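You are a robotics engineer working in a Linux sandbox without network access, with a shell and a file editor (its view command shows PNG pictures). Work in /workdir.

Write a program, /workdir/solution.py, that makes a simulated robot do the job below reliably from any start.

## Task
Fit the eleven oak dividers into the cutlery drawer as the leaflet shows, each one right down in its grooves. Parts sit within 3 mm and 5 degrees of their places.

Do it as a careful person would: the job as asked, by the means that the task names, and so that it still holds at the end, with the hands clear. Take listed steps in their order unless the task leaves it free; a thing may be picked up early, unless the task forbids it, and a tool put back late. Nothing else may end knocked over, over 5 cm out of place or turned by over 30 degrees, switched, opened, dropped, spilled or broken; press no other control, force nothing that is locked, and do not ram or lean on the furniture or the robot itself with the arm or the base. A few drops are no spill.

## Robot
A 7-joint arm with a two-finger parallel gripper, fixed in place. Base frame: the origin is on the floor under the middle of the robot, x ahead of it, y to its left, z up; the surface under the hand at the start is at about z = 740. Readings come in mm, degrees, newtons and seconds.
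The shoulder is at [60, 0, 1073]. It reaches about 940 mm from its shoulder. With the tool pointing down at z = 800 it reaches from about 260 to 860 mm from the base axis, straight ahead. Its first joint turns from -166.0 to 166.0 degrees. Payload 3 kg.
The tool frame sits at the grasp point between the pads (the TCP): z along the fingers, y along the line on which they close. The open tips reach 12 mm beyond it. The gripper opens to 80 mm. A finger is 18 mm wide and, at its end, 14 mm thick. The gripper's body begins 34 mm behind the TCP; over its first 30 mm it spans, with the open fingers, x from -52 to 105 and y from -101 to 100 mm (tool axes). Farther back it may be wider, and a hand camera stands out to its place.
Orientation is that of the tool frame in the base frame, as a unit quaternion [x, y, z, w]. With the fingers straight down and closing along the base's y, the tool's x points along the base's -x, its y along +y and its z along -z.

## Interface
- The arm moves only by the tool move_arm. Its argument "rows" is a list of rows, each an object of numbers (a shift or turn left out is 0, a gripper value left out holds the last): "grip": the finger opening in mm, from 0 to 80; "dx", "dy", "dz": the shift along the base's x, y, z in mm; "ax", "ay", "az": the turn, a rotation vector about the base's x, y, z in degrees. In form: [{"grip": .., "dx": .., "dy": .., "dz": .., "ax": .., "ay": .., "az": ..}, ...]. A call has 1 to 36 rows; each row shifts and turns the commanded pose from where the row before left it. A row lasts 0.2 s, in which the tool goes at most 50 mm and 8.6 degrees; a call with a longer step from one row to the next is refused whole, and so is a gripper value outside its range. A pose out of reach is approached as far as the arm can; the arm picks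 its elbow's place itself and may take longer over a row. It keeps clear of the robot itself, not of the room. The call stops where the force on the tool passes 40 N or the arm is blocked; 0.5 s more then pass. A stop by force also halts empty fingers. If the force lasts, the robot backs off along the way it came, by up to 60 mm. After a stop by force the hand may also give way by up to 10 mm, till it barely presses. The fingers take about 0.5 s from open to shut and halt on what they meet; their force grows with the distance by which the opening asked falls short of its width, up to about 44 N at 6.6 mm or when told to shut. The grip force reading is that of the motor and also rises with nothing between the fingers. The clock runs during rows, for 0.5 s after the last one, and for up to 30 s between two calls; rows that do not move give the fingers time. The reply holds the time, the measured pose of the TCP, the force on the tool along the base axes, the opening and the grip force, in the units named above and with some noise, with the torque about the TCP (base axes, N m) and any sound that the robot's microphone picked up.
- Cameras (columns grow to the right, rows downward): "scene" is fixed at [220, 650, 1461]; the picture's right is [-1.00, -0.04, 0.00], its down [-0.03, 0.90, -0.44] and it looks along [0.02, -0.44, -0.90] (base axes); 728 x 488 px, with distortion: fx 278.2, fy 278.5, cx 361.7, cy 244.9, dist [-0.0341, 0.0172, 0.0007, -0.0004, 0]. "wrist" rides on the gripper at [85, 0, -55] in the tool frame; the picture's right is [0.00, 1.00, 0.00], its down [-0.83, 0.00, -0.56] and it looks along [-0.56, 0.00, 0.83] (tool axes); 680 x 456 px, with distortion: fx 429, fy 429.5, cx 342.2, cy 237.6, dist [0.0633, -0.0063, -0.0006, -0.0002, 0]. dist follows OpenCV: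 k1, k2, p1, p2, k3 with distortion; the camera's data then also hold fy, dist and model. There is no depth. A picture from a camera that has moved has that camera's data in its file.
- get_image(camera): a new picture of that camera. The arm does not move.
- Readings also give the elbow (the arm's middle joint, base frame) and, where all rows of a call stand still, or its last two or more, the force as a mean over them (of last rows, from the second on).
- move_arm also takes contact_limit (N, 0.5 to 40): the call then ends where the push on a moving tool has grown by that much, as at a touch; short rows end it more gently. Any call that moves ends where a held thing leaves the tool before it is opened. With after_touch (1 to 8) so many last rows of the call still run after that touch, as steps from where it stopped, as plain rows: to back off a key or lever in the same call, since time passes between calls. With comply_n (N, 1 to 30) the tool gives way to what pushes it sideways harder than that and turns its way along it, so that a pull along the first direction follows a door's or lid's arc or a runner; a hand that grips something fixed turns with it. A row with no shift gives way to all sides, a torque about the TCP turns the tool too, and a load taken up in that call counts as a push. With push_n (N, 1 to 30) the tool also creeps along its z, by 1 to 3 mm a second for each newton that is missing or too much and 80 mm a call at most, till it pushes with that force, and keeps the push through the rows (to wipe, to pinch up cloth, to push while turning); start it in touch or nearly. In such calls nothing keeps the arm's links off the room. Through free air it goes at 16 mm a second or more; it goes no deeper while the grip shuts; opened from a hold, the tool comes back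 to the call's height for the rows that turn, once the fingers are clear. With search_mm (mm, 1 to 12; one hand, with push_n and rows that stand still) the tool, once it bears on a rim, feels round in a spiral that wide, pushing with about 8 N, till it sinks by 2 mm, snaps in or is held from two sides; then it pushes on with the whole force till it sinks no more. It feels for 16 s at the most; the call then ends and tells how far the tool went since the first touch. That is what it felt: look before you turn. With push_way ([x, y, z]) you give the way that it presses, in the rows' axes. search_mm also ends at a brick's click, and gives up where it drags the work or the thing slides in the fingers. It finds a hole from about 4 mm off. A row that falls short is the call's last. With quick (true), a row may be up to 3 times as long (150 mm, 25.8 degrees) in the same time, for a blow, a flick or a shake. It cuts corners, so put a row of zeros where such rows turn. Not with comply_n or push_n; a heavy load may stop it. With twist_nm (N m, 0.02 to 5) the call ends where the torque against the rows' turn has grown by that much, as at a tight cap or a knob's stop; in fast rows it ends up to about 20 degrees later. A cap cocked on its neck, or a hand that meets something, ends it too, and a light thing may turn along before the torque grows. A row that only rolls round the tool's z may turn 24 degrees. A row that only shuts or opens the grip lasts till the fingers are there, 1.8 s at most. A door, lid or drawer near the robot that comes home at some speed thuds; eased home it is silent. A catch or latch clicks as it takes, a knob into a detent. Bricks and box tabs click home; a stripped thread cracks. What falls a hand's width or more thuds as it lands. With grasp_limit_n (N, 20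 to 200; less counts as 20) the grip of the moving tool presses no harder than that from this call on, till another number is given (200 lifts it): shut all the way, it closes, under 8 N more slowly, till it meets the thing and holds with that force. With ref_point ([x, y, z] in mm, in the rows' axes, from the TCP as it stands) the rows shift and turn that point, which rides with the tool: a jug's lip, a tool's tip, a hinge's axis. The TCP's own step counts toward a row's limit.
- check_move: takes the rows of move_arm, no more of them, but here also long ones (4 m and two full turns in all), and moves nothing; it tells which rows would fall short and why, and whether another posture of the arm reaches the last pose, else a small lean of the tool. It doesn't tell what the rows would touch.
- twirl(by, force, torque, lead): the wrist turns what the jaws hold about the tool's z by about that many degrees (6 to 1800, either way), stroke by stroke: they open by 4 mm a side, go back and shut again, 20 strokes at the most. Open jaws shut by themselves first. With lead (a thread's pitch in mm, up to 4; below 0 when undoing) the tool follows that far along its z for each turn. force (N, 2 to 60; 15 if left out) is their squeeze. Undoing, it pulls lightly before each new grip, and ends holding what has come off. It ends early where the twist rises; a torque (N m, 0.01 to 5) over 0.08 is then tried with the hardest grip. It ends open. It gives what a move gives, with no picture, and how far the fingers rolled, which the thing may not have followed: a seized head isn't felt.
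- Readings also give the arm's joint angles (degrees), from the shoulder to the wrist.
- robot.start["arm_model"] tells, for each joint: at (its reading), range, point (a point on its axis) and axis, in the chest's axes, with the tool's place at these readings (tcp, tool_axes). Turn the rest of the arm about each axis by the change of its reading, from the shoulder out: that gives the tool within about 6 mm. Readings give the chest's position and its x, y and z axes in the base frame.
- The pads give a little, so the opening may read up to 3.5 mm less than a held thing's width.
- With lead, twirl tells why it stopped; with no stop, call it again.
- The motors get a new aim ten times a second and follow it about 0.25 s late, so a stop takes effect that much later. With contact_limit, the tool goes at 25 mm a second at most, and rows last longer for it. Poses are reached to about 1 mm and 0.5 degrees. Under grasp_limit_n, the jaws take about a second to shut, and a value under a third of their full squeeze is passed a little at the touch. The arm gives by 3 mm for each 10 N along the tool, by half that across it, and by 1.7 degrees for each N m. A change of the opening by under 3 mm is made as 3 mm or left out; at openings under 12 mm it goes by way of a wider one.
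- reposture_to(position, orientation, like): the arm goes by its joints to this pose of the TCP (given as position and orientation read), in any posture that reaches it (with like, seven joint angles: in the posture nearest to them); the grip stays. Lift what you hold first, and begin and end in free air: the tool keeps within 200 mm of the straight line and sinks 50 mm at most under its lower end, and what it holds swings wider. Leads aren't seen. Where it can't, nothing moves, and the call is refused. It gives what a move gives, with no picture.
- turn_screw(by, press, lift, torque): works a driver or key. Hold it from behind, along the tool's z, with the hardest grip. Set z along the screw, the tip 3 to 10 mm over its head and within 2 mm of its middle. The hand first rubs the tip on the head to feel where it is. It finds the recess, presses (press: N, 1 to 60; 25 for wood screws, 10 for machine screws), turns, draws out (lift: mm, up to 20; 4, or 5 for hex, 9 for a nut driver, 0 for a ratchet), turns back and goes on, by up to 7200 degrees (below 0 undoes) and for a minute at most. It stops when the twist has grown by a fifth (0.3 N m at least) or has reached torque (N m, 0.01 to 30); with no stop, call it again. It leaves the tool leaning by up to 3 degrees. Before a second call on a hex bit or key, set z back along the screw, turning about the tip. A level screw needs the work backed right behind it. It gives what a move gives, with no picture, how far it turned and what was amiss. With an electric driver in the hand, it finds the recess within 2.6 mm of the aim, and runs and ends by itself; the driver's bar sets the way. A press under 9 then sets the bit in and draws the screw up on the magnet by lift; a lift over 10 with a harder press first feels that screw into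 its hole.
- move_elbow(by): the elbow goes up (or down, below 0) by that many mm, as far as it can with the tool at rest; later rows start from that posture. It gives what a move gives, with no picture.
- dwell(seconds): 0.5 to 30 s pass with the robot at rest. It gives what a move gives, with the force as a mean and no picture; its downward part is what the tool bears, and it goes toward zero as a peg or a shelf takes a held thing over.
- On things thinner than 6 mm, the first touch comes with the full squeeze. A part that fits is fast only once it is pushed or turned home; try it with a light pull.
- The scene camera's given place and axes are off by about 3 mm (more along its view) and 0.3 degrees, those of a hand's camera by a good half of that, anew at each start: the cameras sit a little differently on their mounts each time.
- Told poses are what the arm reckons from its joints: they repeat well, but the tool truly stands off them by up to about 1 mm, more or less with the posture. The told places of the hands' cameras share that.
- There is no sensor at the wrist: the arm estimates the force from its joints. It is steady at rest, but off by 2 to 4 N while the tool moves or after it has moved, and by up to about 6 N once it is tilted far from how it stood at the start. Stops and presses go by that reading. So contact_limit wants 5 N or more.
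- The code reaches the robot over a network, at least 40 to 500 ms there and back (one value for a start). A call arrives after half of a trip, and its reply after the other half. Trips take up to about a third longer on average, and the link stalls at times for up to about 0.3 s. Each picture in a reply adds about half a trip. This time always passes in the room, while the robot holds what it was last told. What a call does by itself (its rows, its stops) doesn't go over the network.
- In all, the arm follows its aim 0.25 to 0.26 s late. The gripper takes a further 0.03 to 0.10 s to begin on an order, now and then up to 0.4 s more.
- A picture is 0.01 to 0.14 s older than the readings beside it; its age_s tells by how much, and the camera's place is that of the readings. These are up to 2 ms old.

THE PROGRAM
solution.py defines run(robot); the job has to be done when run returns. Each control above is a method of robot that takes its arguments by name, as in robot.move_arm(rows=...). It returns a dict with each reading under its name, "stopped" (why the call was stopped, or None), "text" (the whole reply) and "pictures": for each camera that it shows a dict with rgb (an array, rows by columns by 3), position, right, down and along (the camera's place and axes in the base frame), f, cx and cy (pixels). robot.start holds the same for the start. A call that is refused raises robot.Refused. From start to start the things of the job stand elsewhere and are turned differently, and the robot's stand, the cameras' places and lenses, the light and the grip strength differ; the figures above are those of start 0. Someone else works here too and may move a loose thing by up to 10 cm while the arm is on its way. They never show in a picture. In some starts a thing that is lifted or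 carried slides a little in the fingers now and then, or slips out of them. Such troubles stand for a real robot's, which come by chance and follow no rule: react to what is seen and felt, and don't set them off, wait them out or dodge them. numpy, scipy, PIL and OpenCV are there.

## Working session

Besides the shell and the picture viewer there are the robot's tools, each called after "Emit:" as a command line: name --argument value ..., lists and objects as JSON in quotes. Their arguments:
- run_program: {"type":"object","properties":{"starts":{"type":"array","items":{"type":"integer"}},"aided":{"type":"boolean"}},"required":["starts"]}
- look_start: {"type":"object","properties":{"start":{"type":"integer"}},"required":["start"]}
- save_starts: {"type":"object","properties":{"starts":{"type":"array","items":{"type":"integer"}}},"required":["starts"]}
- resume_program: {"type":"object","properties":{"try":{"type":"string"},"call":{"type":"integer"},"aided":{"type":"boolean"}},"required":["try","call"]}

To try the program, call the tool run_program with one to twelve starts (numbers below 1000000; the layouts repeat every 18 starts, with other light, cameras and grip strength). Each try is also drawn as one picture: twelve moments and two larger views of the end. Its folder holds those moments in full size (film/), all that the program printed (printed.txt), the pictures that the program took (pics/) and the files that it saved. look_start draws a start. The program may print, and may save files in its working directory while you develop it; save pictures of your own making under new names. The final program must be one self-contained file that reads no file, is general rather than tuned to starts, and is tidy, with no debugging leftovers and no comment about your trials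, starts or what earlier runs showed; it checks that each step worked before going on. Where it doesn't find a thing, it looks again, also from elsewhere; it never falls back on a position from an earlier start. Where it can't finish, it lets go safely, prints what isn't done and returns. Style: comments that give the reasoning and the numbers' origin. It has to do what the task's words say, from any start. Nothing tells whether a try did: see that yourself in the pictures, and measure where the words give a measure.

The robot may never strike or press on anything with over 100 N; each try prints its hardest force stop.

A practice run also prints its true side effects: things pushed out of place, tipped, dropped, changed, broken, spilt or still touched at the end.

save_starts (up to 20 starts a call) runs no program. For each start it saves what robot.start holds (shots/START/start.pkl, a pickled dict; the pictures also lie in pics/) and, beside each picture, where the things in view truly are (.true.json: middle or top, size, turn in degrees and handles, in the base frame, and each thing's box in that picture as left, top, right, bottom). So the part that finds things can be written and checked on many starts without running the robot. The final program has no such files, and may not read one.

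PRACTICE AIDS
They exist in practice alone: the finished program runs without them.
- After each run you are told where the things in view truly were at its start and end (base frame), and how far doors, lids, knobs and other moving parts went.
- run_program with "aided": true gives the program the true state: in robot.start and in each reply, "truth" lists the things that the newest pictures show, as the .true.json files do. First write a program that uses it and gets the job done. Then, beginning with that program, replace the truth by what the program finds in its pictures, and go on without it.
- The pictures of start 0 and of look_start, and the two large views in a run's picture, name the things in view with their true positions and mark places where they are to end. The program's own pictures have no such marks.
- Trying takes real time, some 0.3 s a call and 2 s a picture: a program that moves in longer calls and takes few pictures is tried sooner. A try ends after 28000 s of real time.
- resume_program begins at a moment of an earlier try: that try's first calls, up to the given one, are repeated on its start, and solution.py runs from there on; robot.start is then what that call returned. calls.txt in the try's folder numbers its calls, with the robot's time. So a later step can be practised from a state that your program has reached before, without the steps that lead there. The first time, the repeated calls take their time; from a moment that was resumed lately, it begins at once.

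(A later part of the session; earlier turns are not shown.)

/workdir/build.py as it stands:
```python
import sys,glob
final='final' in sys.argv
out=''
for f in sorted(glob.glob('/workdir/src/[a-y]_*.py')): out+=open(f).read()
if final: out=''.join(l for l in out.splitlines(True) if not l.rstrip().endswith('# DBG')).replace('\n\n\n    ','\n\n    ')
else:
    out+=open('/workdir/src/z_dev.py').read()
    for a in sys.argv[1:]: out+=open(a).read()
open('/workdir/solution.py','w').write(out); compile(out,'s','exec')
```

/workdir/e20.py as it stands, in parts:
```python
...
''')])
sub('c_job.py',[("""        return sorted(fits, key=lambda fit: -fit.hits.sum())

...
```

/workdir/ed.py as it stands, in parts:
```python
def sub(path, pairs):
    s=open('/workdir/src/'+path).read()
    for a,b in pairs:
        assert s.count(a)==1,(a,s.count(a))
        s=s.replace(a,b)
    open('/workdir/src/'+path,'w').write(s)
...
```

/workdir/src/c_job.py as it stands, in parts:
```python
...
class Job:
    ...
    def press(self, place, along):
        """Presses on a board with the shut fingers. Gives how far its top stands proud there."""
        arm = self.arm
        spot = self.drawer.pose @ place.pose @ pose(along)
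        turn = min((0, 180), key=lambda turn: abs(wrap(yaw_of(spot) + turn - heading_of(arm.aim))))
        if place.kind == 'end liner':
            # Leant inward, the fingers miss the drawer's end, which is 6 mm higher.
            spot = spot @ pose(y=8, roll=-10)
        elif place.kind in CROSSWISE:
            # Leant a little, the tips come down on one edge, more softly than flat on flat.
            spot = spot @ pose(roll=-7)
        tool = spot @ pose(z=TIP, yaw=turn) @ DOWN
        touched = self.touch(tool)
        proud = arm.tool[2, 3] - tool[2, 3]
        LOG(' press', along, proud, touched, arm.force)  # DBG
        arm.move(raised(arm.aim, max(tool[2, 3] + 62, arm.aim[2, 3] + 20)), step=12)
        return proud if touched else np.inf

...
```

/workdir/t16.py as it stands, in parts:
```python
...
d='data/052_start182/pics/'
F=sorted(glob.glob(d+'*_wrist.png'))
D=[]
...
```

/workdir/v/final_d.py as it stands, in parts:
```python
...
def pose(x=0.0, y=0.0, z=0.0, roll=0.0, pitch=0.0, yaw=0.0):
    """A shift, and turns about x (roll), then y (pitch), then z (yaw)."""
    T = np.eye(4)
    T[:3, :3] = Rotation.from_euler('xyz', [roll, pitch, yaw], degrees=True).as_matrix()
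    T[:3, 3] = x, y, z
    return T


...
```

View /workdir/pics/sheet.png

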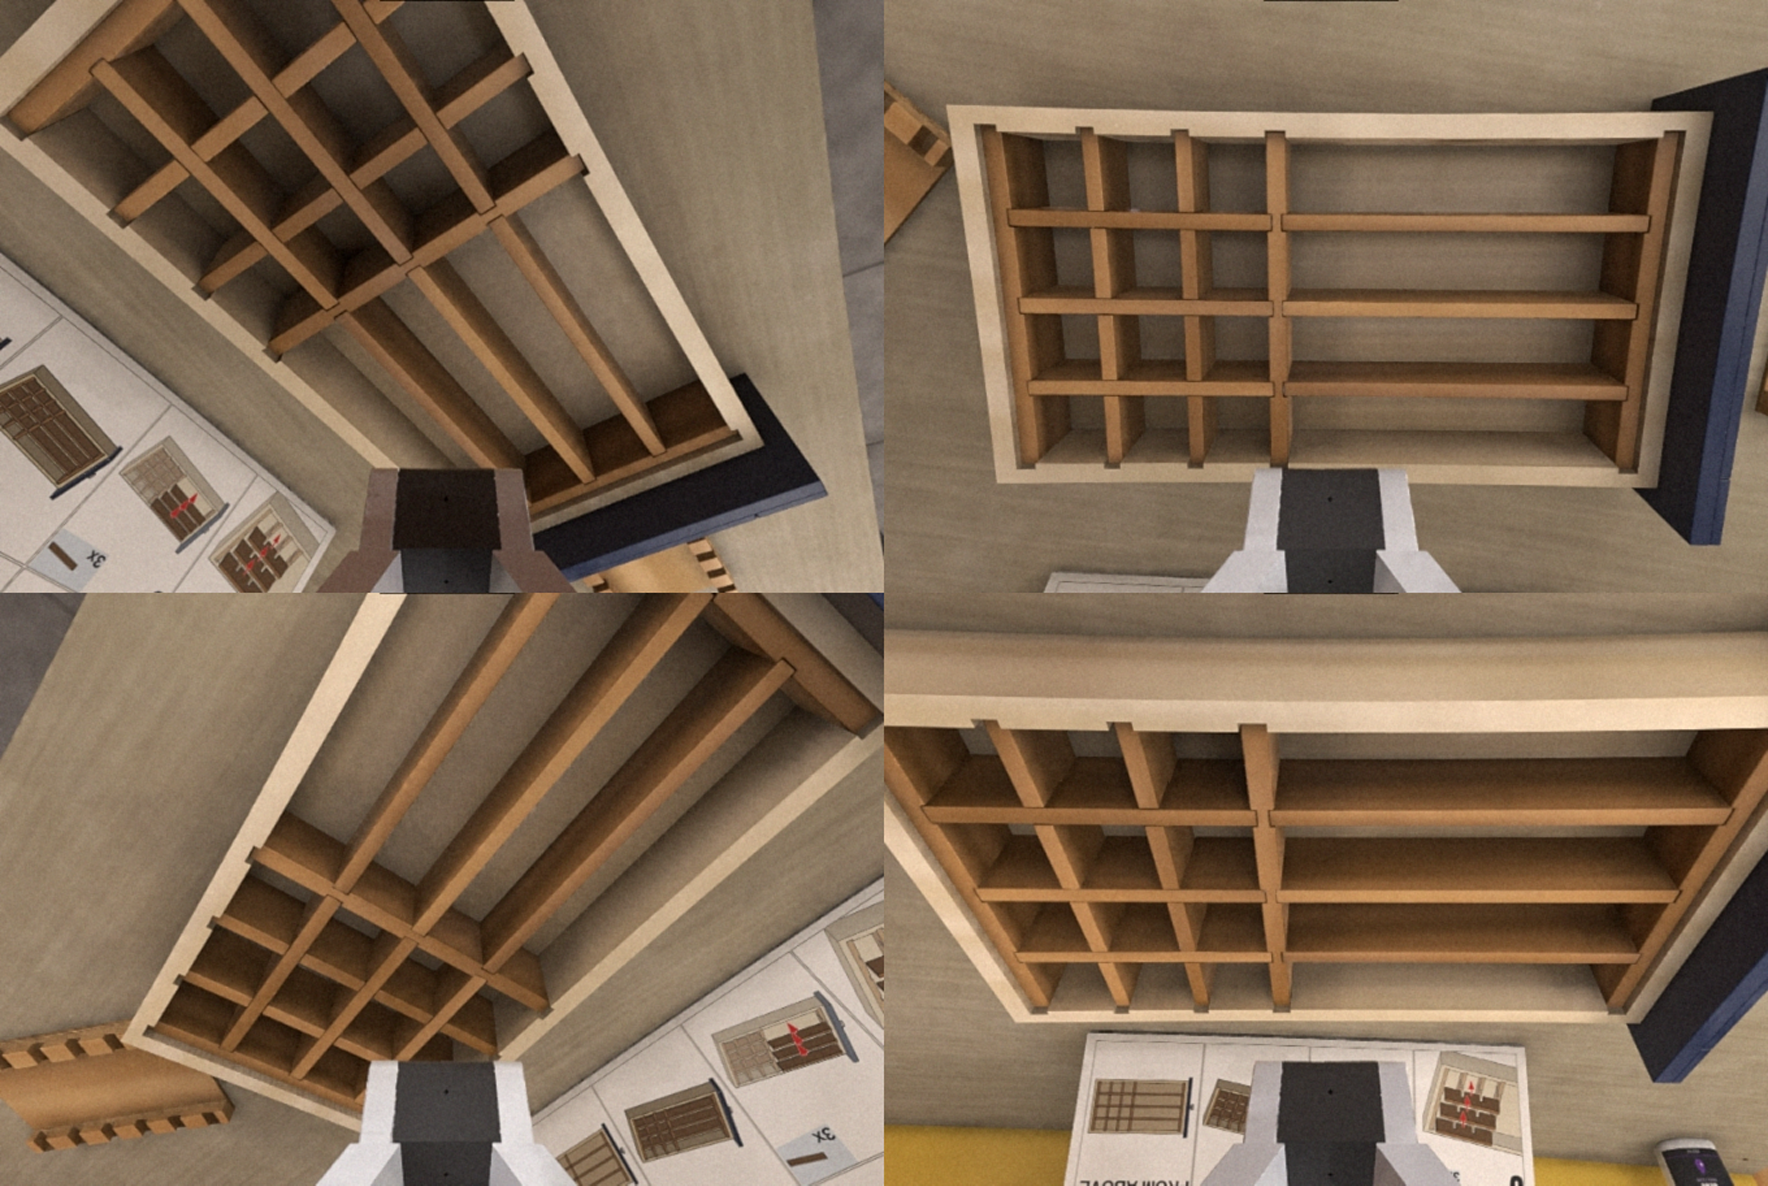

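```bash
cd /workdir; awk '/^== plain/{n++} n==3' data/053_start195/log.txt | grep -v '  mv' | cut -c1-200 | head -30; echo; grep -B2 -A3 SHORT data/053_start190/log.txt | cut -c1-330 | head -24; echo; grep final data/053_start194/log.txt | cut -c1-100
python - <<'E'
import glob,collections,numpy as np
V=collections.defaultdict(list)
for f in glob.glob('data/05[013]_*/log.txt')+glob.glob('data/036_*/log.txt'):
    for l in open(f):
        if l.startswith('=='): k=l[3:].strip()
        if l.startswith(' final'): break
        if l.startswith(' press') and abs(float(l.split()[2]))<4: V[k].append(float(l.split()[2]))
for k,v in V.items(): print(k,len(v),np.round([np.mean(v),np.std(v),min(v),max(v)],2))
E
```

```text
== plain divider
  grip 20.00 20.10 0.00 F [-3.90 0.10 -1.10]
  PIC 61 dtool [-0.27 0.39 0.19 0.09 0.04 0.06]
 follow stand of lengthwise boards [0.89 1.05 -0.38 -0.15] err [0.19 0.06 0.15 0.05] sup 0.95 (0.95 320) (0.94 162)
 board plain divider [-0.45 -0.05 0.35 -0.16] 0.89
  grip 0 9.60 35.50 F [-3.30 -3.00 -0.40]
 prior [-58.24 -0.77 -3.63 0.27 -19.93 0.04]
  grip 20.00 19.50 0.00 F [-1.10 -0.30 0.10]
  PIC 62 dtool [0.11 0.14 0.22 -0.06 -0.07 0.08]
 confirm drawer [409.28 365.75 806.69 0.00 0.00 131.15] 0.89 (0.91 1235) (0.86 1151) 0.95
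  PIC 63 dtool [-0.07 -0.18 0.07 0.05 -0.04 -0.06]
  PIC 64 dtool [-0.02 0.01 0.06 0.03 -0.11 -0.00]
  PIC 65 dtool [0.11 0.11 0.25 0.07 0.01 0.05]
  PIC 66 dtool [-0.24 0.18 0.21 0.05 -0.04 0.01]
 follow stand of crosswise boards [0.00 0.00 0.00 0.00] err [10.00 10.00 1.00 5.00] sup 0.00 (0.00 0) (0.00 0)
 follow stand of crosswise boards [0.00 0.00 0.00 0.00] err [10.00 10.00 1.00 5.00] sup 0.00 (0.00 0) (0.00 0)
 follow stand of lengthwise boards [-0.29 -1.34 -0.04 0.42] err [1.85 1.46 0.99 1.35] sup 1.00 (1.00 18) (1.00 12)
 seek 4 (([-232.96 37.37 87.46 -0.51 -0.20 -90.00] 718 0.89 -5.13) ([-233.41 37.19 37.46 179.49 -0.20 -90.00] 718 0.89 -5.13) ([-232.96 37.37 87.46 0.51 0.20 90.00] 718 0.89 -5.13))
 plan 10.00 True [-49.00 0.00 -4.00 0.00 -0.00 0.00] tilt 0.55 rest False
  grip 19.00 19.50 0.10 F [-2.60 -0.20 -1.00]
  grip 0 9.60 34.80 F [-1.30 -1.30 0.20]
  PIC 67 dtool [0.08 -0.06 -0.05 0.06 -0.00 0.05]
 follow drawer [0.23 0.04 0.40 -0.00] err [0.04 0.06 0.06 0.02] sup 0.91 (0.91 498) (0.91 191)
  PIC 68 dtool [0.22 0.08 -0.11 0.08 -0.10 -0.08]
   kept 157 165 moved 159 165 [0.03 0.26 -0.75 -0.30 0.63 0.05]
  held [0.03 0.26 -0.75 -0.30 0.63 0.05] sup (0.91 70) (1.00 5) (1.00 90)
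   at above along -1.00 across [-1.26 -2.69] depth [-4.35 -9.38] F [0.42 1.96 -1.30] M [-0.15 0.04 0.12]
   at 0 along -1.45 across [-2.18 -3.94] depth [2.90 -2.68] F [0.88 2.49 -1.70] M [-0.21 0.20 0.04]
   at 1 along 1.01 across [-1.44 -3.41] depth [3.38 -3.44] F [-4.22 2.55 -2.20] M [-0.19 0.15 -0.11]
   at 2 along 0.59 across [-1.92 -0.06] depth [3.11 5.97] F [-0.42 3.22 -2.20] M [-0.36 -0.03 0.15]

   at 3 along 0.58 across [-1.58 -0.15] depth [-0.93 1.46] F [1.29 -3.55 6.70] M [-0.09 0.08 -0.18]
  mv 10 e [1.62 1.22 8.15 0.79 -0.40 0.06] F [1.40 -0.50 10.50] M (0.25 -0.11 -0.12) w 9.50 j (56 39 4 96 -4 44 -80) t 482.90 
  SHORT time_s: 482.9 | position: [407.1, 591.8, 848.5] | orientation: [0.946, -0.325, 0.005, -0.009] | wrist_force: [1.4, -0.5, 10.5] | moment: [0.25, -0.11, -0.12] | width: 9.5 | grasp_force: 26.7 | joint angles: [56.5, 39.2, 3.7, 95.6, -3.9, 44.1, -80.1] | elbow: [201.0, 223.3, 1266.0] | joints allow a turn about the tool's z
   at 4 along 0.99 across [-0.74 -0.59] depth [-2.37 -0.88] F [1.41 -0.47 10.50] M [-0.26 -0.07 -0.12]
 RETRY
  mv 6 e [-1.80 -2.20 -7.82 -0.76 0.26 0.10] F [0.30 -0.90 -3.00] M (0.12 -0.04 -0.14) w 9.50 j (58 37 3 96 -3 48 -81) t 485.10 
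  SHORT time_s: 485.1 | position: [405.3, 589.6, 874.0] | orientation: [0.946, -0.324, 0.005, -0.002] | wrist_force: [0.3, -0.9, -3.0] | moment: [0.12, -0.04, -0.14] | width: 9.5 | grasp_force: 27.2 | joint angles: [57.5, 36.6, 2.6, 95.7, -2.8, 47.5, -80.7] | elbow: [194.1, 217.0, 1277.9] | joints allow a turn about the tool's z
  mv 5 e [-0.09 0.19 0.30 -0.10 0.18 -0.09] F [-0.80 2.00 -3.00] M (-0.24 -0.10 -0.16) w 9.50 j (52 31 3 95 -2 53 -86) t 487.10 
  PIC 44 dtool [0.20 0.19 0.03 0.07 -0.08 0.04]
 follow drawer [0.08 -0.20 -0.11 0.02] err [0.06 0.05 0.06 0.03] sup 0.94 (0.89 322) (0.99 384)

 final end liner [-0.18 0.12 -0.19] 0.49 0.79
 final end liner [-0.58 -0.46 -0.07] -0.32 0.84
 final grooved divider [0.11 -0.01 -0.03] 0.04 0.88
 final three-slot divider [-0.19 0.13 -0.01] 0.16 0.89
 final three-slot divider [-0.10 0.19 -0.14] 0.46 0.90
 final two-slot divider [0.84 1.80 -0.07] 1.90 0.91
 final two-slot divider [1.27 2.15 -0.31] 2.59 0.91
 final two-slot divider [0.34 0.94 0.89] 2.20 0.89
 final plain divider [0.81 1.48 -0.21] 1.90 0.98
 final plain divider [1.01 1.00 -0.08] 1.17 0.95
 final plain divider [0.17 2.54 0.05] 2.65 0.93
end liner 97 [-0.81  0.54 -2.28  0.66]
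grooved divider 48 [ 0.48  0.46 -0.81  1.66]
three-slot divider 96 [ 0.65  0.54 -0.66  2.28]
two-slot divider 144 [ 0.08  0.5  -1.06  1.58]
plain divider 144 [-0.02  0.53 -1.35  1.72]
```

```bash
cd /workdir; cat > e21.py <<'E'
from ed import *
sub('c_job.py',[("""            # Leant a little, the tips come down on one edge, more softly than flat on flat.
            spot = spot @ pose(roll=-7)
""","""            # Leant a little, the tips come down on one edge, more softly than flat on flat. That edge
            # is 5 mm off the middle, so they stop 0.6 mm sooner.
            spot = spot @ pose(z=0.6, roll=-7)
""")])
E
python e21.py && python build.py final && cp solution.py v/final_e.py && python -c "import solution" && grep -c -E "DBG|LOG\(|KEEP|pickle|open\(" solution.py; awk 'length>112' solution.py | wc -l; python -m pyflakes solution.py 2>/dev/null; diff v/final_d.py solution.py
```

```text
0
0
377a378,381
>     def merit(self):
>         """Ranks fits so that the few edges across a shape count as much as the many along it."""
>         return np.prod([share * count + 1 for share, count in map(self.support_along, (0, 1))])
> 
391a396,402
> def fit_around(picture, shape, guess, reach, turns=(0,)):
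>     """The best of the level fits that are begun at a guess and at `reach` from it all round."""
>     shifts = sorted({0, -reach, reach}, key=abs)
>     starts = poses_from(shifts, shifts, [0], [0], [0], turns)[0]
>     return max((fit_flat(picture, shape, guess @ start) for start in starts), key=Fit.merit)
> 
> 
1022,1024c1033,1035
<         fits = [max((fit_flat(picture, shape, T @ pose(yaw=turn)) for turn in (0, 180)),
<                     key=lambda fit: fit.hits.sum()) for _, T in found]
<         return sorted(fits, key=lambda fit: -fit.hits.sum())
---
>         # A board that leans in its stand, or the lower edges of the ends, draw the scan 6 to 10 mm off.
>         fits = [fit_around(picture, shape, T, 0 if is_drawer else 8, (0, 180)) for _, T in found]
>         return sorted(fits, key=Fit.merit, reverse=True)
1073,1074c1084
<         fit = max((fit_flat(picture, shape, guess @ pose(x, y)) for x in (0, -3, 3) for y in (0, -3, 3)),
<                   key=lambda fit: fit.hits.sum())
---
>         fit = fit_around(picture, shape, guess, 3)
1696,1697c1706,1708
<             # Leant a little, the tips come down on one edge, more softly than flat on flat.
<             spot = spot @ pose(roll=-7)
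---
>             # Leant a little, the tips come down on one edge, more softly than flat on flat. That edge
>             # is 5 mm off the middle, so they stop 0.6 mm sooner.
>             spot = spot @ pose(z=0.6, roll=-7)
```

Emit:
run_program --starts '[202,203,204,205,206,207,208,209,210,211,212,213]'

```text
start 202: the program ran to its end; ended at 769 s after 372 calls; force stops 0; side effects: none; picture: runs/054_start202/film.png
truly, at the start (base frame, mm): drawer carcass middle [359.0, 360.0, 792.0], turned -46.0 degrees; end liner middle [61.0, 671.0, 771.0], turned 34.0 degrees; end liner middle [117.0, 588.0, 771.0], turned 34.0 degrees; grooved divider middle [80.0, 643.0, 771.0], turned 34.0 degrees; three-slot divider middle [43.0, 698.0, 771.0], turned 34.0 degrees; three-slot divider middle [98.0, 616.0, 771.0], turned 34.0 degrees; two-slot divider middle [587.0, 167.0, 771.0], turned 38.0 degrees; two-slot divider middle [628.0, 115.0, 771.0], turned 38.0 degrees; two-slot divider middle [668.0, 63.0, 771.0], turned 38.0 degrees; plain divider middle [607.0, 141.0, 771.0], turned 38.0 degrees; plain divider middle [648.0, 89.0, 771.0], turned 38.0 degrees; plain divider middle [689.0, 37.0, 771.0], turned 38.0 degrees; slotted stand middle [80.0, 643.0, 749.0], turned -56.0 degrees
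truly, at the end (base frame, mm): drawer carcass middle [359.0, 361.0, 792.0], turned -46.0 degrees; end liner middle [514.0, 202.0, 777.0], turned 44.0 degrees; end liner middle [230.0, 493.0, 777.0], turned -136.0 degrees; grooved divider middle [395.0, 324.0, 777.0], turned 44.0 degrees; three-slot divider middle [474.0, 243.0, 777.0], turned 44.0 degrees; three-slot divider middle [435.0, 283.0, 777.0], turned 44.0 degrees; two-slot divider middle [455.0, 263.0, 777.0], turned 134.0 degrees; two-slot divider middle [415.0, 224.0, 777.0], turned 134.0 degrees; two-slot divider middle [494.0, 302.0, 777.0], turned 134.0 degrees; plain divider middle [312.0, 408.0, 777.0], turned 134.0 degrees; plain divider middle [272.0, 369.0, 777.0], turned 134.0 degrees; plain divider middle [353.0, 447.0, 777.0], turned 134.0 degrees; leaflet middle [555.0, 610.0, 873.0], turned -38.0 degrees; slotted stand middle [80.0, 643.0, 749.0], turned -56.0 degrees

start 203: the program ran to its end; ended at 1161 s after 553 calls; force stops 0; side effects: none; picture: runs/054_start203/film.png
truly, at the start (base frame, mm): drawer carcass middle [516.0, 443.0, 792.0], turned -46.0 degrees; end liner middle [189.0, 733.0, 771.0], turned 64.0 degrees; end liner middle [278.0, 690.0, 771.0], turned 64.0 degrees; grooved divider middle [218.0, 719.0, 771.0], turned 64.0 degrees; three-slot divider middle [159.0, 747.0, 771.0], turned 64.0 degrees; three-slot divider middle [248.0, 704.0, 771.0], turned 64.0 degrees; two-slot divider middle [695.0, 210.0, 771.0], turned 50.0 degrees; two-slot divider middle [745.0, 167.0, 771.0], turned 50.0 degrees; two-slot divider middle [795.0, 124.0, 771.0], turned 50.0 degrees; plain divider middle [720.0, 189.0, 771.0], turned 50.0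 degrees; plain divider middle [770.0, 146.0, 771.0], turned 50.0 degrees; plain divider middle [821.0, 103.0, 771.0], turned 50.0 degrees
truly, at the end (base frame, mm): drawer carcass middle [516.0, 444.0, 792.0], turned -46.0 degrees; end liner middle [669.0, 282.0, 777.0], turned 44.0 degrees; end liner middle [388.0, 578.0, 777.0], turned -136.0 degrees; grooved divider middle [552.0, 406.0, 777.0], turned 44.0 degrees; three-slot divider middle [629.0, 324.0, 777.0], turned 44.0 degrees; three-slot divider middle [591.0, 365.0, 777.0], turned -136.0 degrees; two-slot divider middle [611.0, 344.0, 777.0], turned 134.0 degrees; two-slot divider middle [570.0, 306.0, 777.0], turned 134.0 degrees; two-slot divider middle [651.0, 383.0, 777.0], turned 133.0 degrees; plain divider middle [470.0, 492.0, 777.0], turned 134.0 degrees; plain divider middle [429.0, 453.0, 777.0], turned 133.0 degrees; plain divider middle [511.0, 530.0, 777.0], turned -46.0 degrees; slotted stand middle [758.0, 156.0, 749.0], turned -40.0 degrees

start 204: the program ran to its end; ended at 695 s after 379 calls; force stops 0; side effects: none; picture: runs/054_start204/film.png
truly, at the start (base frame, mm): drawer carcass middle [447.0, 289.0, 792.0], turned -45.0 degrees; end liner middle [178.0, 589.0, 771.0], turned 50.0 degrees; end liner middle [253.0, 524.0, 771.0], turned 50.0 degrees; grooved divider middle [203.0, 567.0, 771.0], turned 50.0 degrees; three-slot divider middle [153.0, 610.0, 771.0], turned 50.0 degrees; three-slot divider middle [228.0, 546.0, 771.0], turned 50.0 degrees; two-slot divider middle [707.0, 108.0, 771.0], turned 67.0 degrees; two-slot divider middle [767.0, 82.0, 771.0], turned 67.0 degrees; two-slot divider middle [828.0, 56.0, 771.0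], turned 67.0 degrees; plain divider middle [737.0, 95.0, 771.0], turned 67.0 degrees; plain divider middle [798.0, 69.0, 771.0], turned 67.0 degrees; plain divider middle [859.0, 43.0, 771.0], turned 67.0 degrees
truly, at the end (base frame, mm): drawer carcass middle [447.0, 290.0, 792.0], turned -45.0 degrees; end liner middle [604.0, 133.0, 777.0], turned 45.0 degrees; end liner middle [316.0, 420.0, 777.0], turned -135.0 degrees; grooved divider middle [484.0, 253.0, 777.0], turned 45.0 degrees; three-slot divider middle [564.0, 173.0, 777.0], turned 45.0 degrees; three-slot divider middle [524.0, 213.0, 777.0], turned 45.0 degrees; two-slot divider middle [544.0, 193.0, 777.0], turned 135.0 degrees; two-slot divider middle [504.0, 153.0, 777.0], turned 135.0 degrees; two-slot divider middle [583.0, 233.0, 777.0], turned 135.0 degrees; plain divider middle [400.0, 336.0, 777.0], turned 135.0 degrees; plain divider middle [360.0, 297.0, 777.0], turned 135.0 degrees; plain divider middle [439.0, 376.0, 777.0], turned 135.0 degrees

start 205: the program ran to its end; ended at 723 s after 374 calls; force stops 0; side effects: none; picture: runs/054_start205/film.png
truly, at the start (base frame, mm): drawer carcass middle [401.0, 419.0, 792.0], turned -38.0 degrees; end liner middle [124.0, 733.0, 771.0], turned 31.0 degrees; end liner middle [174.0, 648.0, 771.0], turned 31.0 degrees; grooved divider middle [140.0, 705.0, 771.0], turned 31.0 degrees; three-slot divider middle [107.0, 762.0, 771.0], turned 31.0 degrees; three-slot divider middle [157.0, 676.0, 771.0], turned 31.0 degrees; two-slot divider middle [601.0, 157.0, 771.0], turned 66.0 degrees; two-slot divider middle [662.0, 130.0, 771.0], turned 66.0 degrees; two-slot divider middle [722.0, 104.0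, 771.0], turned 66.0 degrees; plain divider middle [632.0, 144.0, 771.0], turned 66.0 degrees; plain divider middle [692.0, 117.0, 771.0], turned 66.0 degrees; plain divider middle [752.0, 90.0, 771.0], turned 66.0 degrees; slotted stand middle [677.0, 124.0, 749.0], turned -24.0 degrees
truly, at the end (base frame, mm): drawer carcass middle [400.0, 419.0, 792.0], turned -38.0 degrees; end liner middle [575.0, 282.0, 777.0], turned 52.0 degrees; end liner middle [255.0, 534.0, 777.0], turned -128.0 degrees; grooved divider middle [442.0, 387.0, 777.0], turned 52.0 degrees; three-slot divider middle [530.0, 317.0, 777.0], turned 52.0 degrees; three-slot divider middle [486.0, 352.0, 777.0], turned 52.0 degrees; two-slot divider middle [508.0, 334.0, 777.0], turned 142.0 degrees; two-slot divider middle [473.0, 290.0, 777.0], turned 142.0 degrees; two-slot divider middle [543.0, 379.0, 777.0], turned 142.0 degrees; plain divider middle [348.0, 460.0, 777.0], turned 142.0 degrees; plain divider middle [314.0, 416.0, 777.0], turned 142.0 degrees; plain divider middle [383.0, 504.0, 777.0], turned 142.0 degrees

start 206: the program ran to its end; ended at 795 s after 421 calls; force stops 0; side effects: none; picture: runs/054_start206/film.png
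truly, at the start (base frame, mm): drawer carcass middle [392.0, 411.0, 792.0], turned -46.0 degrees; end liner middle [81.0, 702.0, 771.0], turned 59.0 degrees; end liner middle [166.0, 651.0, 771.0], turned 59.0 degrees; grooved divider middle [109.0, 685.0, 771.0], turned 59.0 degrees; three-slot divider middle [53.0, 719.0, 771.0], turned 59.0 degrees; three-slot divider middle [138.0, 668.0, 771.0], turned 59.0 degrees; two-slot divider middle [656.0, 252.0, 771.0], turned 49.0 degrees; two-slot divider middle [705.0, 208.0, 771.0], turned 49.0 degrees; two-slot divider middle [755.0, 164.0, 771.0], turned 49.0 degrees; plain divider middle [681.0, 230.0, 771.0], turned 49.0 degrees; plain divider middle [730.0, 186.0, 771.0], turned 49.0 degrees; plain divider middle [780.0, 143.0, 771.0], turned 49.0 degrees; slotted stand middle [718.0, 197.0, 749.0], turned -41.0 degrees
truly, at the end (base frame, mm): drawer carcass middle [392.0, 412.0, 792.0], turned -46.0 degrees; end liner middle [547.0, 252.0, 777.0], turned 44.0 degrees; end liner middle [263.0, 544.0, 777.0], turned -136.0 degrees; grooved divider middle [429.0, 375.0, 777.0], turned 44.0 degrees; three-slot divider middle [507.0, 293.0, 777.0], turned 44.0 degrees; three-slot divider middle [468.0, 334.0, 777.0], turned 44.0 degrees; two-slot divider middle [488.0, 314.0, 777.0], turned 134.0 degrees; two-slot divider middle [448.0, 274.0, 777.0], turned -46.0 degrees; two-slot divider middle [528.0, 352.0, 777.0], turned 134.0 degrees; plain divider middle [346.0, 459.0, 777.0], turned 134.0 degrees; plain divider middle [306.0, 420.0, 777.0], turned 134.0 degrees; plain divider middle [386.0, 498.0, 777.0], turned 134.0 degrees

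start 207: the program ran to its end; ended at 715 s after 381 calls; force stops 0; side effects: none; picture: runs/054_start207/film.png
truly, at the start (base frame, mm): drawer carcass middle [448.0, 265.0, 792.0], turned -48.0 degrees; end liner middle [211.0, 607.0, 771.0], turned 33.0 degrees; end liner middle [265.0, 524.0, 771.0], turned 33.0 degrees; grooved divider middle [229.0, 579.0, 771.0], turned 33.0 degrees; three-slot divider middle [192.0, 634.0, 771.0], turned 33.0 degrees; three-slot divider middle [247.0, 552.0, 771.0], turned 33.0 degrees; two-slot divider middle [759.0, 162.0, 771.0], turned 54.0 degrees; two-slot divider middle [813.0, 124.0, 771.0], turned 54.0 degrees; two-slot divider middle [866.0, 85.0, 771.0], turned 54.0 degrees; plain divider middle [786.0, 143.0, 771.0], turned 54.0 degrees; plain divider middle [840.0, 104.0, 771.0], turned 54.0 degrees; plain divider middle [893.0, 66.0, 771.0], turned 54.0 degrees; slotted stand middle [229.0, 579.0, 749.0], turned -57.0 degrees
truly, at the end (base frame, mm): drawer carcass middle [447.0, 266.0, 792.0], turned -48.0 degrees; end liner middle [595.0, 100.0, 777.0], turned 42.0 degrees; end liner middle [323.0, 405.0, 777.0], turned -138.0 degrees; grooved divider middle [482.0, 227.0, 777.0], turned 42.0 degrees; three-slot divider middle [557.0, 143.0, 777.0], turned 42.0 degrees; three-slot divider middle [519.0, 185.0, 777.0], turned 42.0 degrees; two-slot divider middle [538.0, 164.0, 777.0], turned 132.0 degrees; two-slot divider middle [496.0, 127.0, 777.0], turned 132.0 degrees; two-slot divider middle [580.0, 201.0, 777.0], turned 132.0 degrees; plain divider middle [403.0, 315.0, 777.0], turned 132.0 degrees; plain divider middle [361.0, 278.0, 777.0], turned 132.0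 degrees; plain divider middle [445.0, 353.0, 777.0], turned 132.0 degrees

start 208: the program ran to its end; ended at 716 s after 379 calls; force stops 0; side effects: none; picture: runs/054_start208/film.png
truly, at the start (base frame, mm): drawer carcass middle [466.0, 474.0, 792.0], turned 142.0 degrees; end liner middle [231.0, 798.0, 771.0], turned 41.0 degrees; end liner middle [296.0, 723.0, 771.0], turned 41.0 degrees; grooved divider middle [253.0, 773.0, 771.0], turned 41.0 degrees; three-slot divider middle [210.0, 823.0, 771.0], turned 41.0 degrees; three-slot divider middle [274.0, 748.0, 771.0], turned 41.0 degrees; two-slot divider middle [632.0, 199.0, 771.0], turned 38.0 degrees; two-slot divider middle [672.0, 146.0, 771.0], turned 38.0 degrees; two-slot divider middle [713.0, 94.0, 771.0], turned 38.0 degrees; plain divider middle [652.0, 173.0, 771.0], turned 38.0 degrees; plain divider middle [693.0, 120.0, 771.0], turned 38.0 degrees; plain divider middle [733.0, 68.0, 771.0], turned 38.0 degrees
truly, at the end (base frame, mm): drawer carcass middle [467.0, 474.0, 792.0], turned 142.0 degrees; end liner middle [293.0, 611.0, 777.0], turned -128.0 degrees; end liner middle [613.0, 359.0, 777.0], turned 52.0 degrees; grooved divider middle [426.0, 506.0, 777.0], turned 52.0 degrees; three-slot divider middle [338.0, 576.0, 777.0], turned 52.0 degrees; three-slot divider middle [382.0, 541.0, 777.0], turned 52.0 degrees; two-slot divider middle [359.0, 558.0, 777.0], turned 142.0 degrees; two-slot divider middle [394.0, 602.0, 777.0], turned 142.0 degrees; two-slot divider middle [325.0, 514.0, 777.0], turned 142.0 degrees; plain divider middle [519.0, 433.0, 777.0], turned 142.0 degrees; plain divider middle [555.0, 476.0, 777.0], turned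 142.0 degrees; plain divider middle [485.0, 388.0, 777.0], turned 142.0 degrees

start 209: the program ran to its end; ended at 791 s after 399 calls; force stops 0; side effects: none; picture: runs/054_start209/film.png
truly, at the start (base frame, mm): drawer carcass middle [291.0, 440.0, 792.0], turned -37.0 degrees; end liner middle [67.0, 812.0, 771.0], turned 43.0 degrees; end liner middle [134.0, 739.0, 771.0], turned 43.0 degrees; grooved divider middle [89.0, 787.0, 771.0], turned 43.0 degrees; three-slot divider middle [44.0, 836.0, 771.0], turned 43.0 degrees; three-slot divider middle [112.0, 763.0, 771.0], turned 43.0 degrees; two-slot divider middle [659.0, 342.0, 771.0], turned 9.0 degrees; two-slot divider middle [669.0, 277.0, 771.0], turned 9.0 degrees; two-slot divider middle [680.0, 212.0, 771.0], turned 9.0 degrees; plain divider middle [664.0, 310.0, 771.0], turned 9.0 degrees; plain divider middle [675.0, 245.0, 771.0], turned 9.0 degrees; plain divider middle [685.0, 180.0, 771.0], turned 9.0 degrees
truly, at the end (base frame, mm): drawer carcass middle [290.0, 441.0, 792.0], turned -37.0 degrees; end liner middle [467.0, 306.0, 777.0], turned 53.0 degrees; end liner middle [143.0, 553.0, 777.0], turned -127.0 degrees; grooved divider middle [332.0, 409.0, 777.0], turned 53.0 degrees; three-slot divider middle [421.0, 341.0, 777.0], turned 53.0 degrees; three-slot divider middle [377.0, 375.0, 777.0], turned 53.0 degrees; two-slot divider middle [399.0, 358.0, 777.0], turned 143.0 degrees; two-slot divider middle [365.0, 313.0, 777.0], turned 143.0 degrees; two-slot divider middle [433.0, 402.0, 777.0], turned 143.0 degrees; plain divider middle [237.0, 481.0, 777.0], turned 143.0 degrees; plain divider middle [674.0, 245.0, 771.0], turned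 10.0 degrees; plain divider middle [685.0, 180.0, 771.0], turned 9.0 degrees; slotted stand middle [672.0, 261.0, 749.0], turned -81.0 degrees
Not done: the plain divider that was lost could not be found. Still to be fitted: plain divider, plain divider.

start 210: the program ran to its end; ended at 744 s after 374 calls; force stops 0; side effects: none; picture: runs/054_start210/film.png
truly, at the start (base frame, mm): drawer carcass middle [475.0, 416.0, 792.0], turned -47.0 degrees; end liner middle [184.0, 738.0, 771.0], turned 44.0 degrees; end liner middle [253.0, 667.0, 771.0], turned 44.0 degrees; grooved divider middle [207.0, 714.0, 771.0], turned 44.0 degrees; three-slot divider middle [161.0, 762.0, 771.0], turned 44.0 degrees; three-slot divider middle [230.0, 690.0, 771.0], turned 44.0 degrees; two-slot divider middle [646.0, 107.0, 771.0], turned 61.0 degrees; two-slot divider middle [704.0, 75.0, 771.0], turned 61.0 degrees; two-slot divider middle [762.0, 43.0, 771.0], turned 61.0 degrees; plain divider middle [675.0, 91.0, 771.0], turned 61.0 degrees; plain divider middle [733.0, 59.0, 771.0], turned 61.0 degrees; plain divider middle [791.0, 27.0, 771.0], turned 61.0 degrees; slotted stand middle [207.0, 714.0, 749.0], turned -46.0 degrees
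truly, at the end (base frame, mm): drawer carcass middle [474.0, 417.0, 792.0], turned -47.0 degrees; end liner middle [625.0, 254.0, 777.0], turned 43.0 degrees; end liner middle [348.0, 553.0, 777.0], turned -137.0 degrees; grooved divider middle [510.0, 379.0, 777.0], turned 43.0 degrees; three-slot divider middle [586.0, 296.0, 777.0], turned 43.0 degrees; three-slot divider middle [548.0, 337.0, 777.0], turned 43.0 degrees; two-slot divider middle [567.0, 316.0, 777.0], turned 133.0 degrees; two-slot divider middle [526.0, 278.0, 777.0], turned 133.0 degrees; two-slot divider middle [608.0, 354.0, 777.0], turned 133.0 degrees; plain divider middle [429.0, 466.0, 777.0], turned 133.0 degrees; plain divider middle [388.0, 428.0, 777.0], turned 133.0 degrees; plain divider middle [470.0, 503.0, 777.0], turned 133.0 degrees

start 211: the program ran to its end; ended at 846 s after 391 calls; force stops 0; side effects: none; picture: runs/054_start211/film.png
truly, at the start (base frame, mm): drawer carcass middle [414.0, 472.0, 792.0], turned -45.0 degrees; end liner middle [81.0, 769.0, 771.0], turned 30.0 degrees; end liner middle [130.0, 683.0, 771.0], turned 30.0 degrees; grooved divider middle [97.0, 740.0, 771.0], turned 30.0 degrees; three-slot divider middle [64.0, 797.0, 771.0], turned 30.0 degrees; three-slot divider middle [114.0, 711.0, 771.0], turned 30.0 degrees; two-slot divider middle [656.0, 263.0, 771.0], turned 24.0 degrees; two-slot divider middle [683.0, 203.0, 771.0], turned 24.0 degrees; two-slot divider middle [710.0, 143.0, 771.0], turned 24.0 degrees; plain divider middle [670.0, 233.0, 771.0], turned 24.0 degrees; plain divider middle [697.0, 173.0, 771.0], turned 24.0 degrees; plain divider middle [724.0, 113.0, 771.0], turned 24.0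 degrees; slotted stand middle [97.0, 740.0, 749.0], turned -60.0 degrees
truly, at the end (base frame, mm): drawer carcass middle [414.0, 473.0, 792.0], turned -45.0 degrees; end liner middle [570.0, 314.0, 777.0], turned 45.0 degrees; end liner middle [283.0, 604.0, 777.0], turned -135.0 degrees; grooved divider middle [450.0, 435.0, 777.0], turned 45.0 degrees; three-slot divider middle [529.0, 355.0, 777.0], turned 45.0 degrees; three-slot divider middle [490.0, 395.0, 777.0], turned 45.0 degrees; two-slot divider middle [510.0, 375.0, 777.0], turned 135.0 degrees; two-slot divider middle [470.0, 335.0, 777.0], turned 135.0 degrees; two-slot divider middle [550.0, 414.0, 777.0], turned 134.0 degrees; plain divider middle [367.0, 519.0, 777.0], turned 135.0 degrees; plain divider middle [327.0, 480.0, 777.0], turned 135.0 degrees; plain divider middle [406.0, 559.0, 777.0], turned 135.0 degrees

start 212: the program ran to its end; ended at 876 s after 383 calls; force stops 0; side effects: none; picture: runs/054_start212/film.png
truly, at the start (base frame, mm): drawer carcass middle [392.0, 319.0, 792.0], turned 140.0 degrees; end liner middle [82.0, 629.0, 771.0], turned 15.0 degrees; end liner middle [106.0, 533.0, 771.0], turned 15.0 degrees; grooved divider middle [90.0, 597.0, 771.0], turned 15.0 degrees; three-slot divider middle [73.0, 661.0, 771.0], turned 15.0 degrees; three-slot divider middle [98.0, 565.0, 771.0], turned 15.0 degrees; two-slot divider middle [728.0, 213.0, 771.0], turned 35.0 degrees; two-slot divider middle [767.0, 160.0, 771.0], turned 35.0 degrees; two-slot divider middle [805.0, 106.0, 771.0], turned 35.0 degrees; plain divider middle [747.0, 186.0, 771.0], turned 35.0 degrees; plain divider middle [786.0, 133.0, 771.0], turned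 35.0 degrees; plain divider middle [824.0, 79.0, 771.0], turned 35.0 degrees; slotted stand middle [90.0, 597.0, 749.0], turned -75.0 degrees
truly, at the end (base frame, mm): drawer carcass middle [393.0, 318.0, 792.0], turned 140.0 degrees; end liner middle [223.0, 462.0, 777.0], turned -130.0 degrees; end liner middle [534.0, 198.0, 777.0], turned 50.0 degrees; grooved divider middle [353.0, 352.0, 777.0], turned 50.0 degrees; three-slot divider middle [267.0, 425.0, 777.0], turned 50.0 degrees; three-slot divider middle [309.0, 389.0, 777.0], turned 50.0 degrees; two-slot divider middle [288.0, 407.0, 777.0], turned 140.0 degrees; two-slot divider middle [324.0, 449.0, 777.0], turned 140.0 degrees; two-slot divider middle [252.0, 364.0, 777.0], turned 140.0 degrees; plain divider middle [444.0, 275.0, 777.0], turned 140.0 degrees; plain divider middle [480.0, 318.0, 777.0], turned 140.0 degrees; plain divider middle [407.0, 232.0, 777.0], turned 140.0 degrees

start 213: the program ran to its end; ended at 905 s after 476 calls; force stops 0; side effects: none; picture: runs/054_start213/film.png
truly, at the start (base frame, mm): drawer carcass middle [419.0, 353.0, 792.0], turned 131.0 degrees; end liner middle [159.0, 651.0, 771.0], turned 30.0 degrees; end liner middle [209.0, 566.0, 771.0], turned 30.0 degrees; grooved divider middle [176.0, 623.0, 771.0], turned 30.0 degrees; three-slot divider middle [142.0, 680.0, 771.0], turned 30.0 degrees; three-slot divider middle [192.0, 594.0, 771.0], turned 30.0 degrees; two-slot divider middle [701.0, 193.0, 771.0], turned 75.0 degrees; two-slot divider middle [765.0, 176.0, 771.0], turned 75.0 degrees; two-slot divider middle [829.0, 159.0, 771.0], turned 75.0 degrees; plain divider middle [733.0, 185.0, 771.0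], turned 75.0 degrees; plain divider middle [797.0, 168.0, 771.0], turned 75.0 degrees; plain divider middle [861.0, 150.0, 771.0], turned 75.0 degrees; slotted stand middle [176.0, 623.0, 749.0], turned -60.0 degrees
truly, at the end (base frame, mm): drawer carcass middle [420.0, 352.0, 792.0], turned 131.0 degrees; end liner middle [274.0, 519.0, 777.0], turned -139.0 degrees; end liner middle [543.0, 213.0, 777.0], turned 41.0 degrees; grooved divider middle [386.0, 391.0, 777.0], turned 41.0 degrees; three-slot divider middle [311.0, 476.0, 777.0], turned 41.0 degrees; three-slot divider middle [348.0, 434.0, 777.0], turned 41.0 degrees; two-slot divider middle [330.0, 454.0, 777.0], turned 131.0 degrees; two-slot divider middle [371.0, 492.0, 777.0], turned 131.0 degrees; two-slot divider middle [288.0, 418.0, 777.0], turned 131.0 degrees; plain divider middle [464.0, 302.0, 777.0], turned 131.0 degrees; plain divider middle [506.0, 339.0, 777.0], turned 131.0 degrees; plain divider middle [422.0, 265.0, 777.0], turned 131.0 degrees; slotted stand middle [175.0, 623.0, 749.0], turned -60.0 degrees
```

```bash
cd /workdir; cp -r runs/054_* data/; ls runs/054_start209/pics/*.png | tail -52 | sed 's#.*/##; s/_wrist.png//' | tr '\n' ' '; tail -75 runs/054_start209/calls.txt | awk '{printf "%s:%s:%s ", $1,$2,substr($4,1,1)}'; cat > t15.py <<'E'
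import cv2,glob,numpy as np,sys
F=sorted(glob.glob(sys.argv[1]+'/pics/*_wrist.png'))[int(sys.argv[2]):][:int(sys.argv[3])]
ims=[]
for f in F:
    im=cv2.resize(cv2.imread(f),(340,228)); cv2.putText(im,f.split('/')[-1][:3],(5,20),0,.7,(0,255,255),2); ims.append(im)
while len(ims)%6: ims.append(ims[0]*0)
cv2.imwrite('pics/sheet.png',np.vstack([np.hstack(ims[i:i+6]) for i in range(0,len(ims),6)]))
E
python t15.py runs/054_start209 -42 42
```

```text
201 203 206 214 217 226 229 244 250 252 262 265 277 284 286 297 300 309 312 324 330 333 342 345 357 363 365 375 378 390 397 399 403 405 408 410 412 414 416 418 420 422 425 427 429 431 433 435 437 441 444 446 325:629.1:m 326:630.3:m 327:631.4:m 328:632.8:m 329:635.5:m 330:637.5:m 331:637.5:g 332:638.9:m 333:641.2:m 334:641.3:g 335:642.3:m 336:643.8:m 337:645.4:m 338:646.5:m 339:648.1:m 340:651.2:m 341:654.2:m 342:656.1:m 343:662.9:m 344:664.0:m 345:664.1:g 346:666.2:m 347:668.2:m 348:669.3:m 349:670.9:m 350:672.0:m 351:676.8:m 352:676.9:g 353:681.6:m 354:681.7:g 355:685.7:m 356:688.0:r 357:691.4:m 358:691.5:g 359:695.9:m 360:695.9:g 361:700.3:m 362:700.4:g 363:704.4:m 364:704.4:g 365:711.6:m 366:711.6:g 367:716.0:m 368:716.1:g 369:720.5:m 370:720.5:g 371:724.5:m 372:724.6:g 373:732.5:m 374:732.5:g 375:736.9:m 376:737.0:g 377:741.4:m 378:741.4:g 379:745.4:m 380:745.5:g 381:750.6:m 382:750.7:g 383:755.1:m 384:755.1:g 385:759.6:m 386:759.6:g 387:763.6:m 388:763.6:g 389:769.9:m 390:770.0:g 391:774.0:m 392:776.0:r 393:778.5:m 394:778.6:g 395:783.0:m 396:783.0:g 397:787.0:m 398:787.0:g 399:790.5:m 
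```

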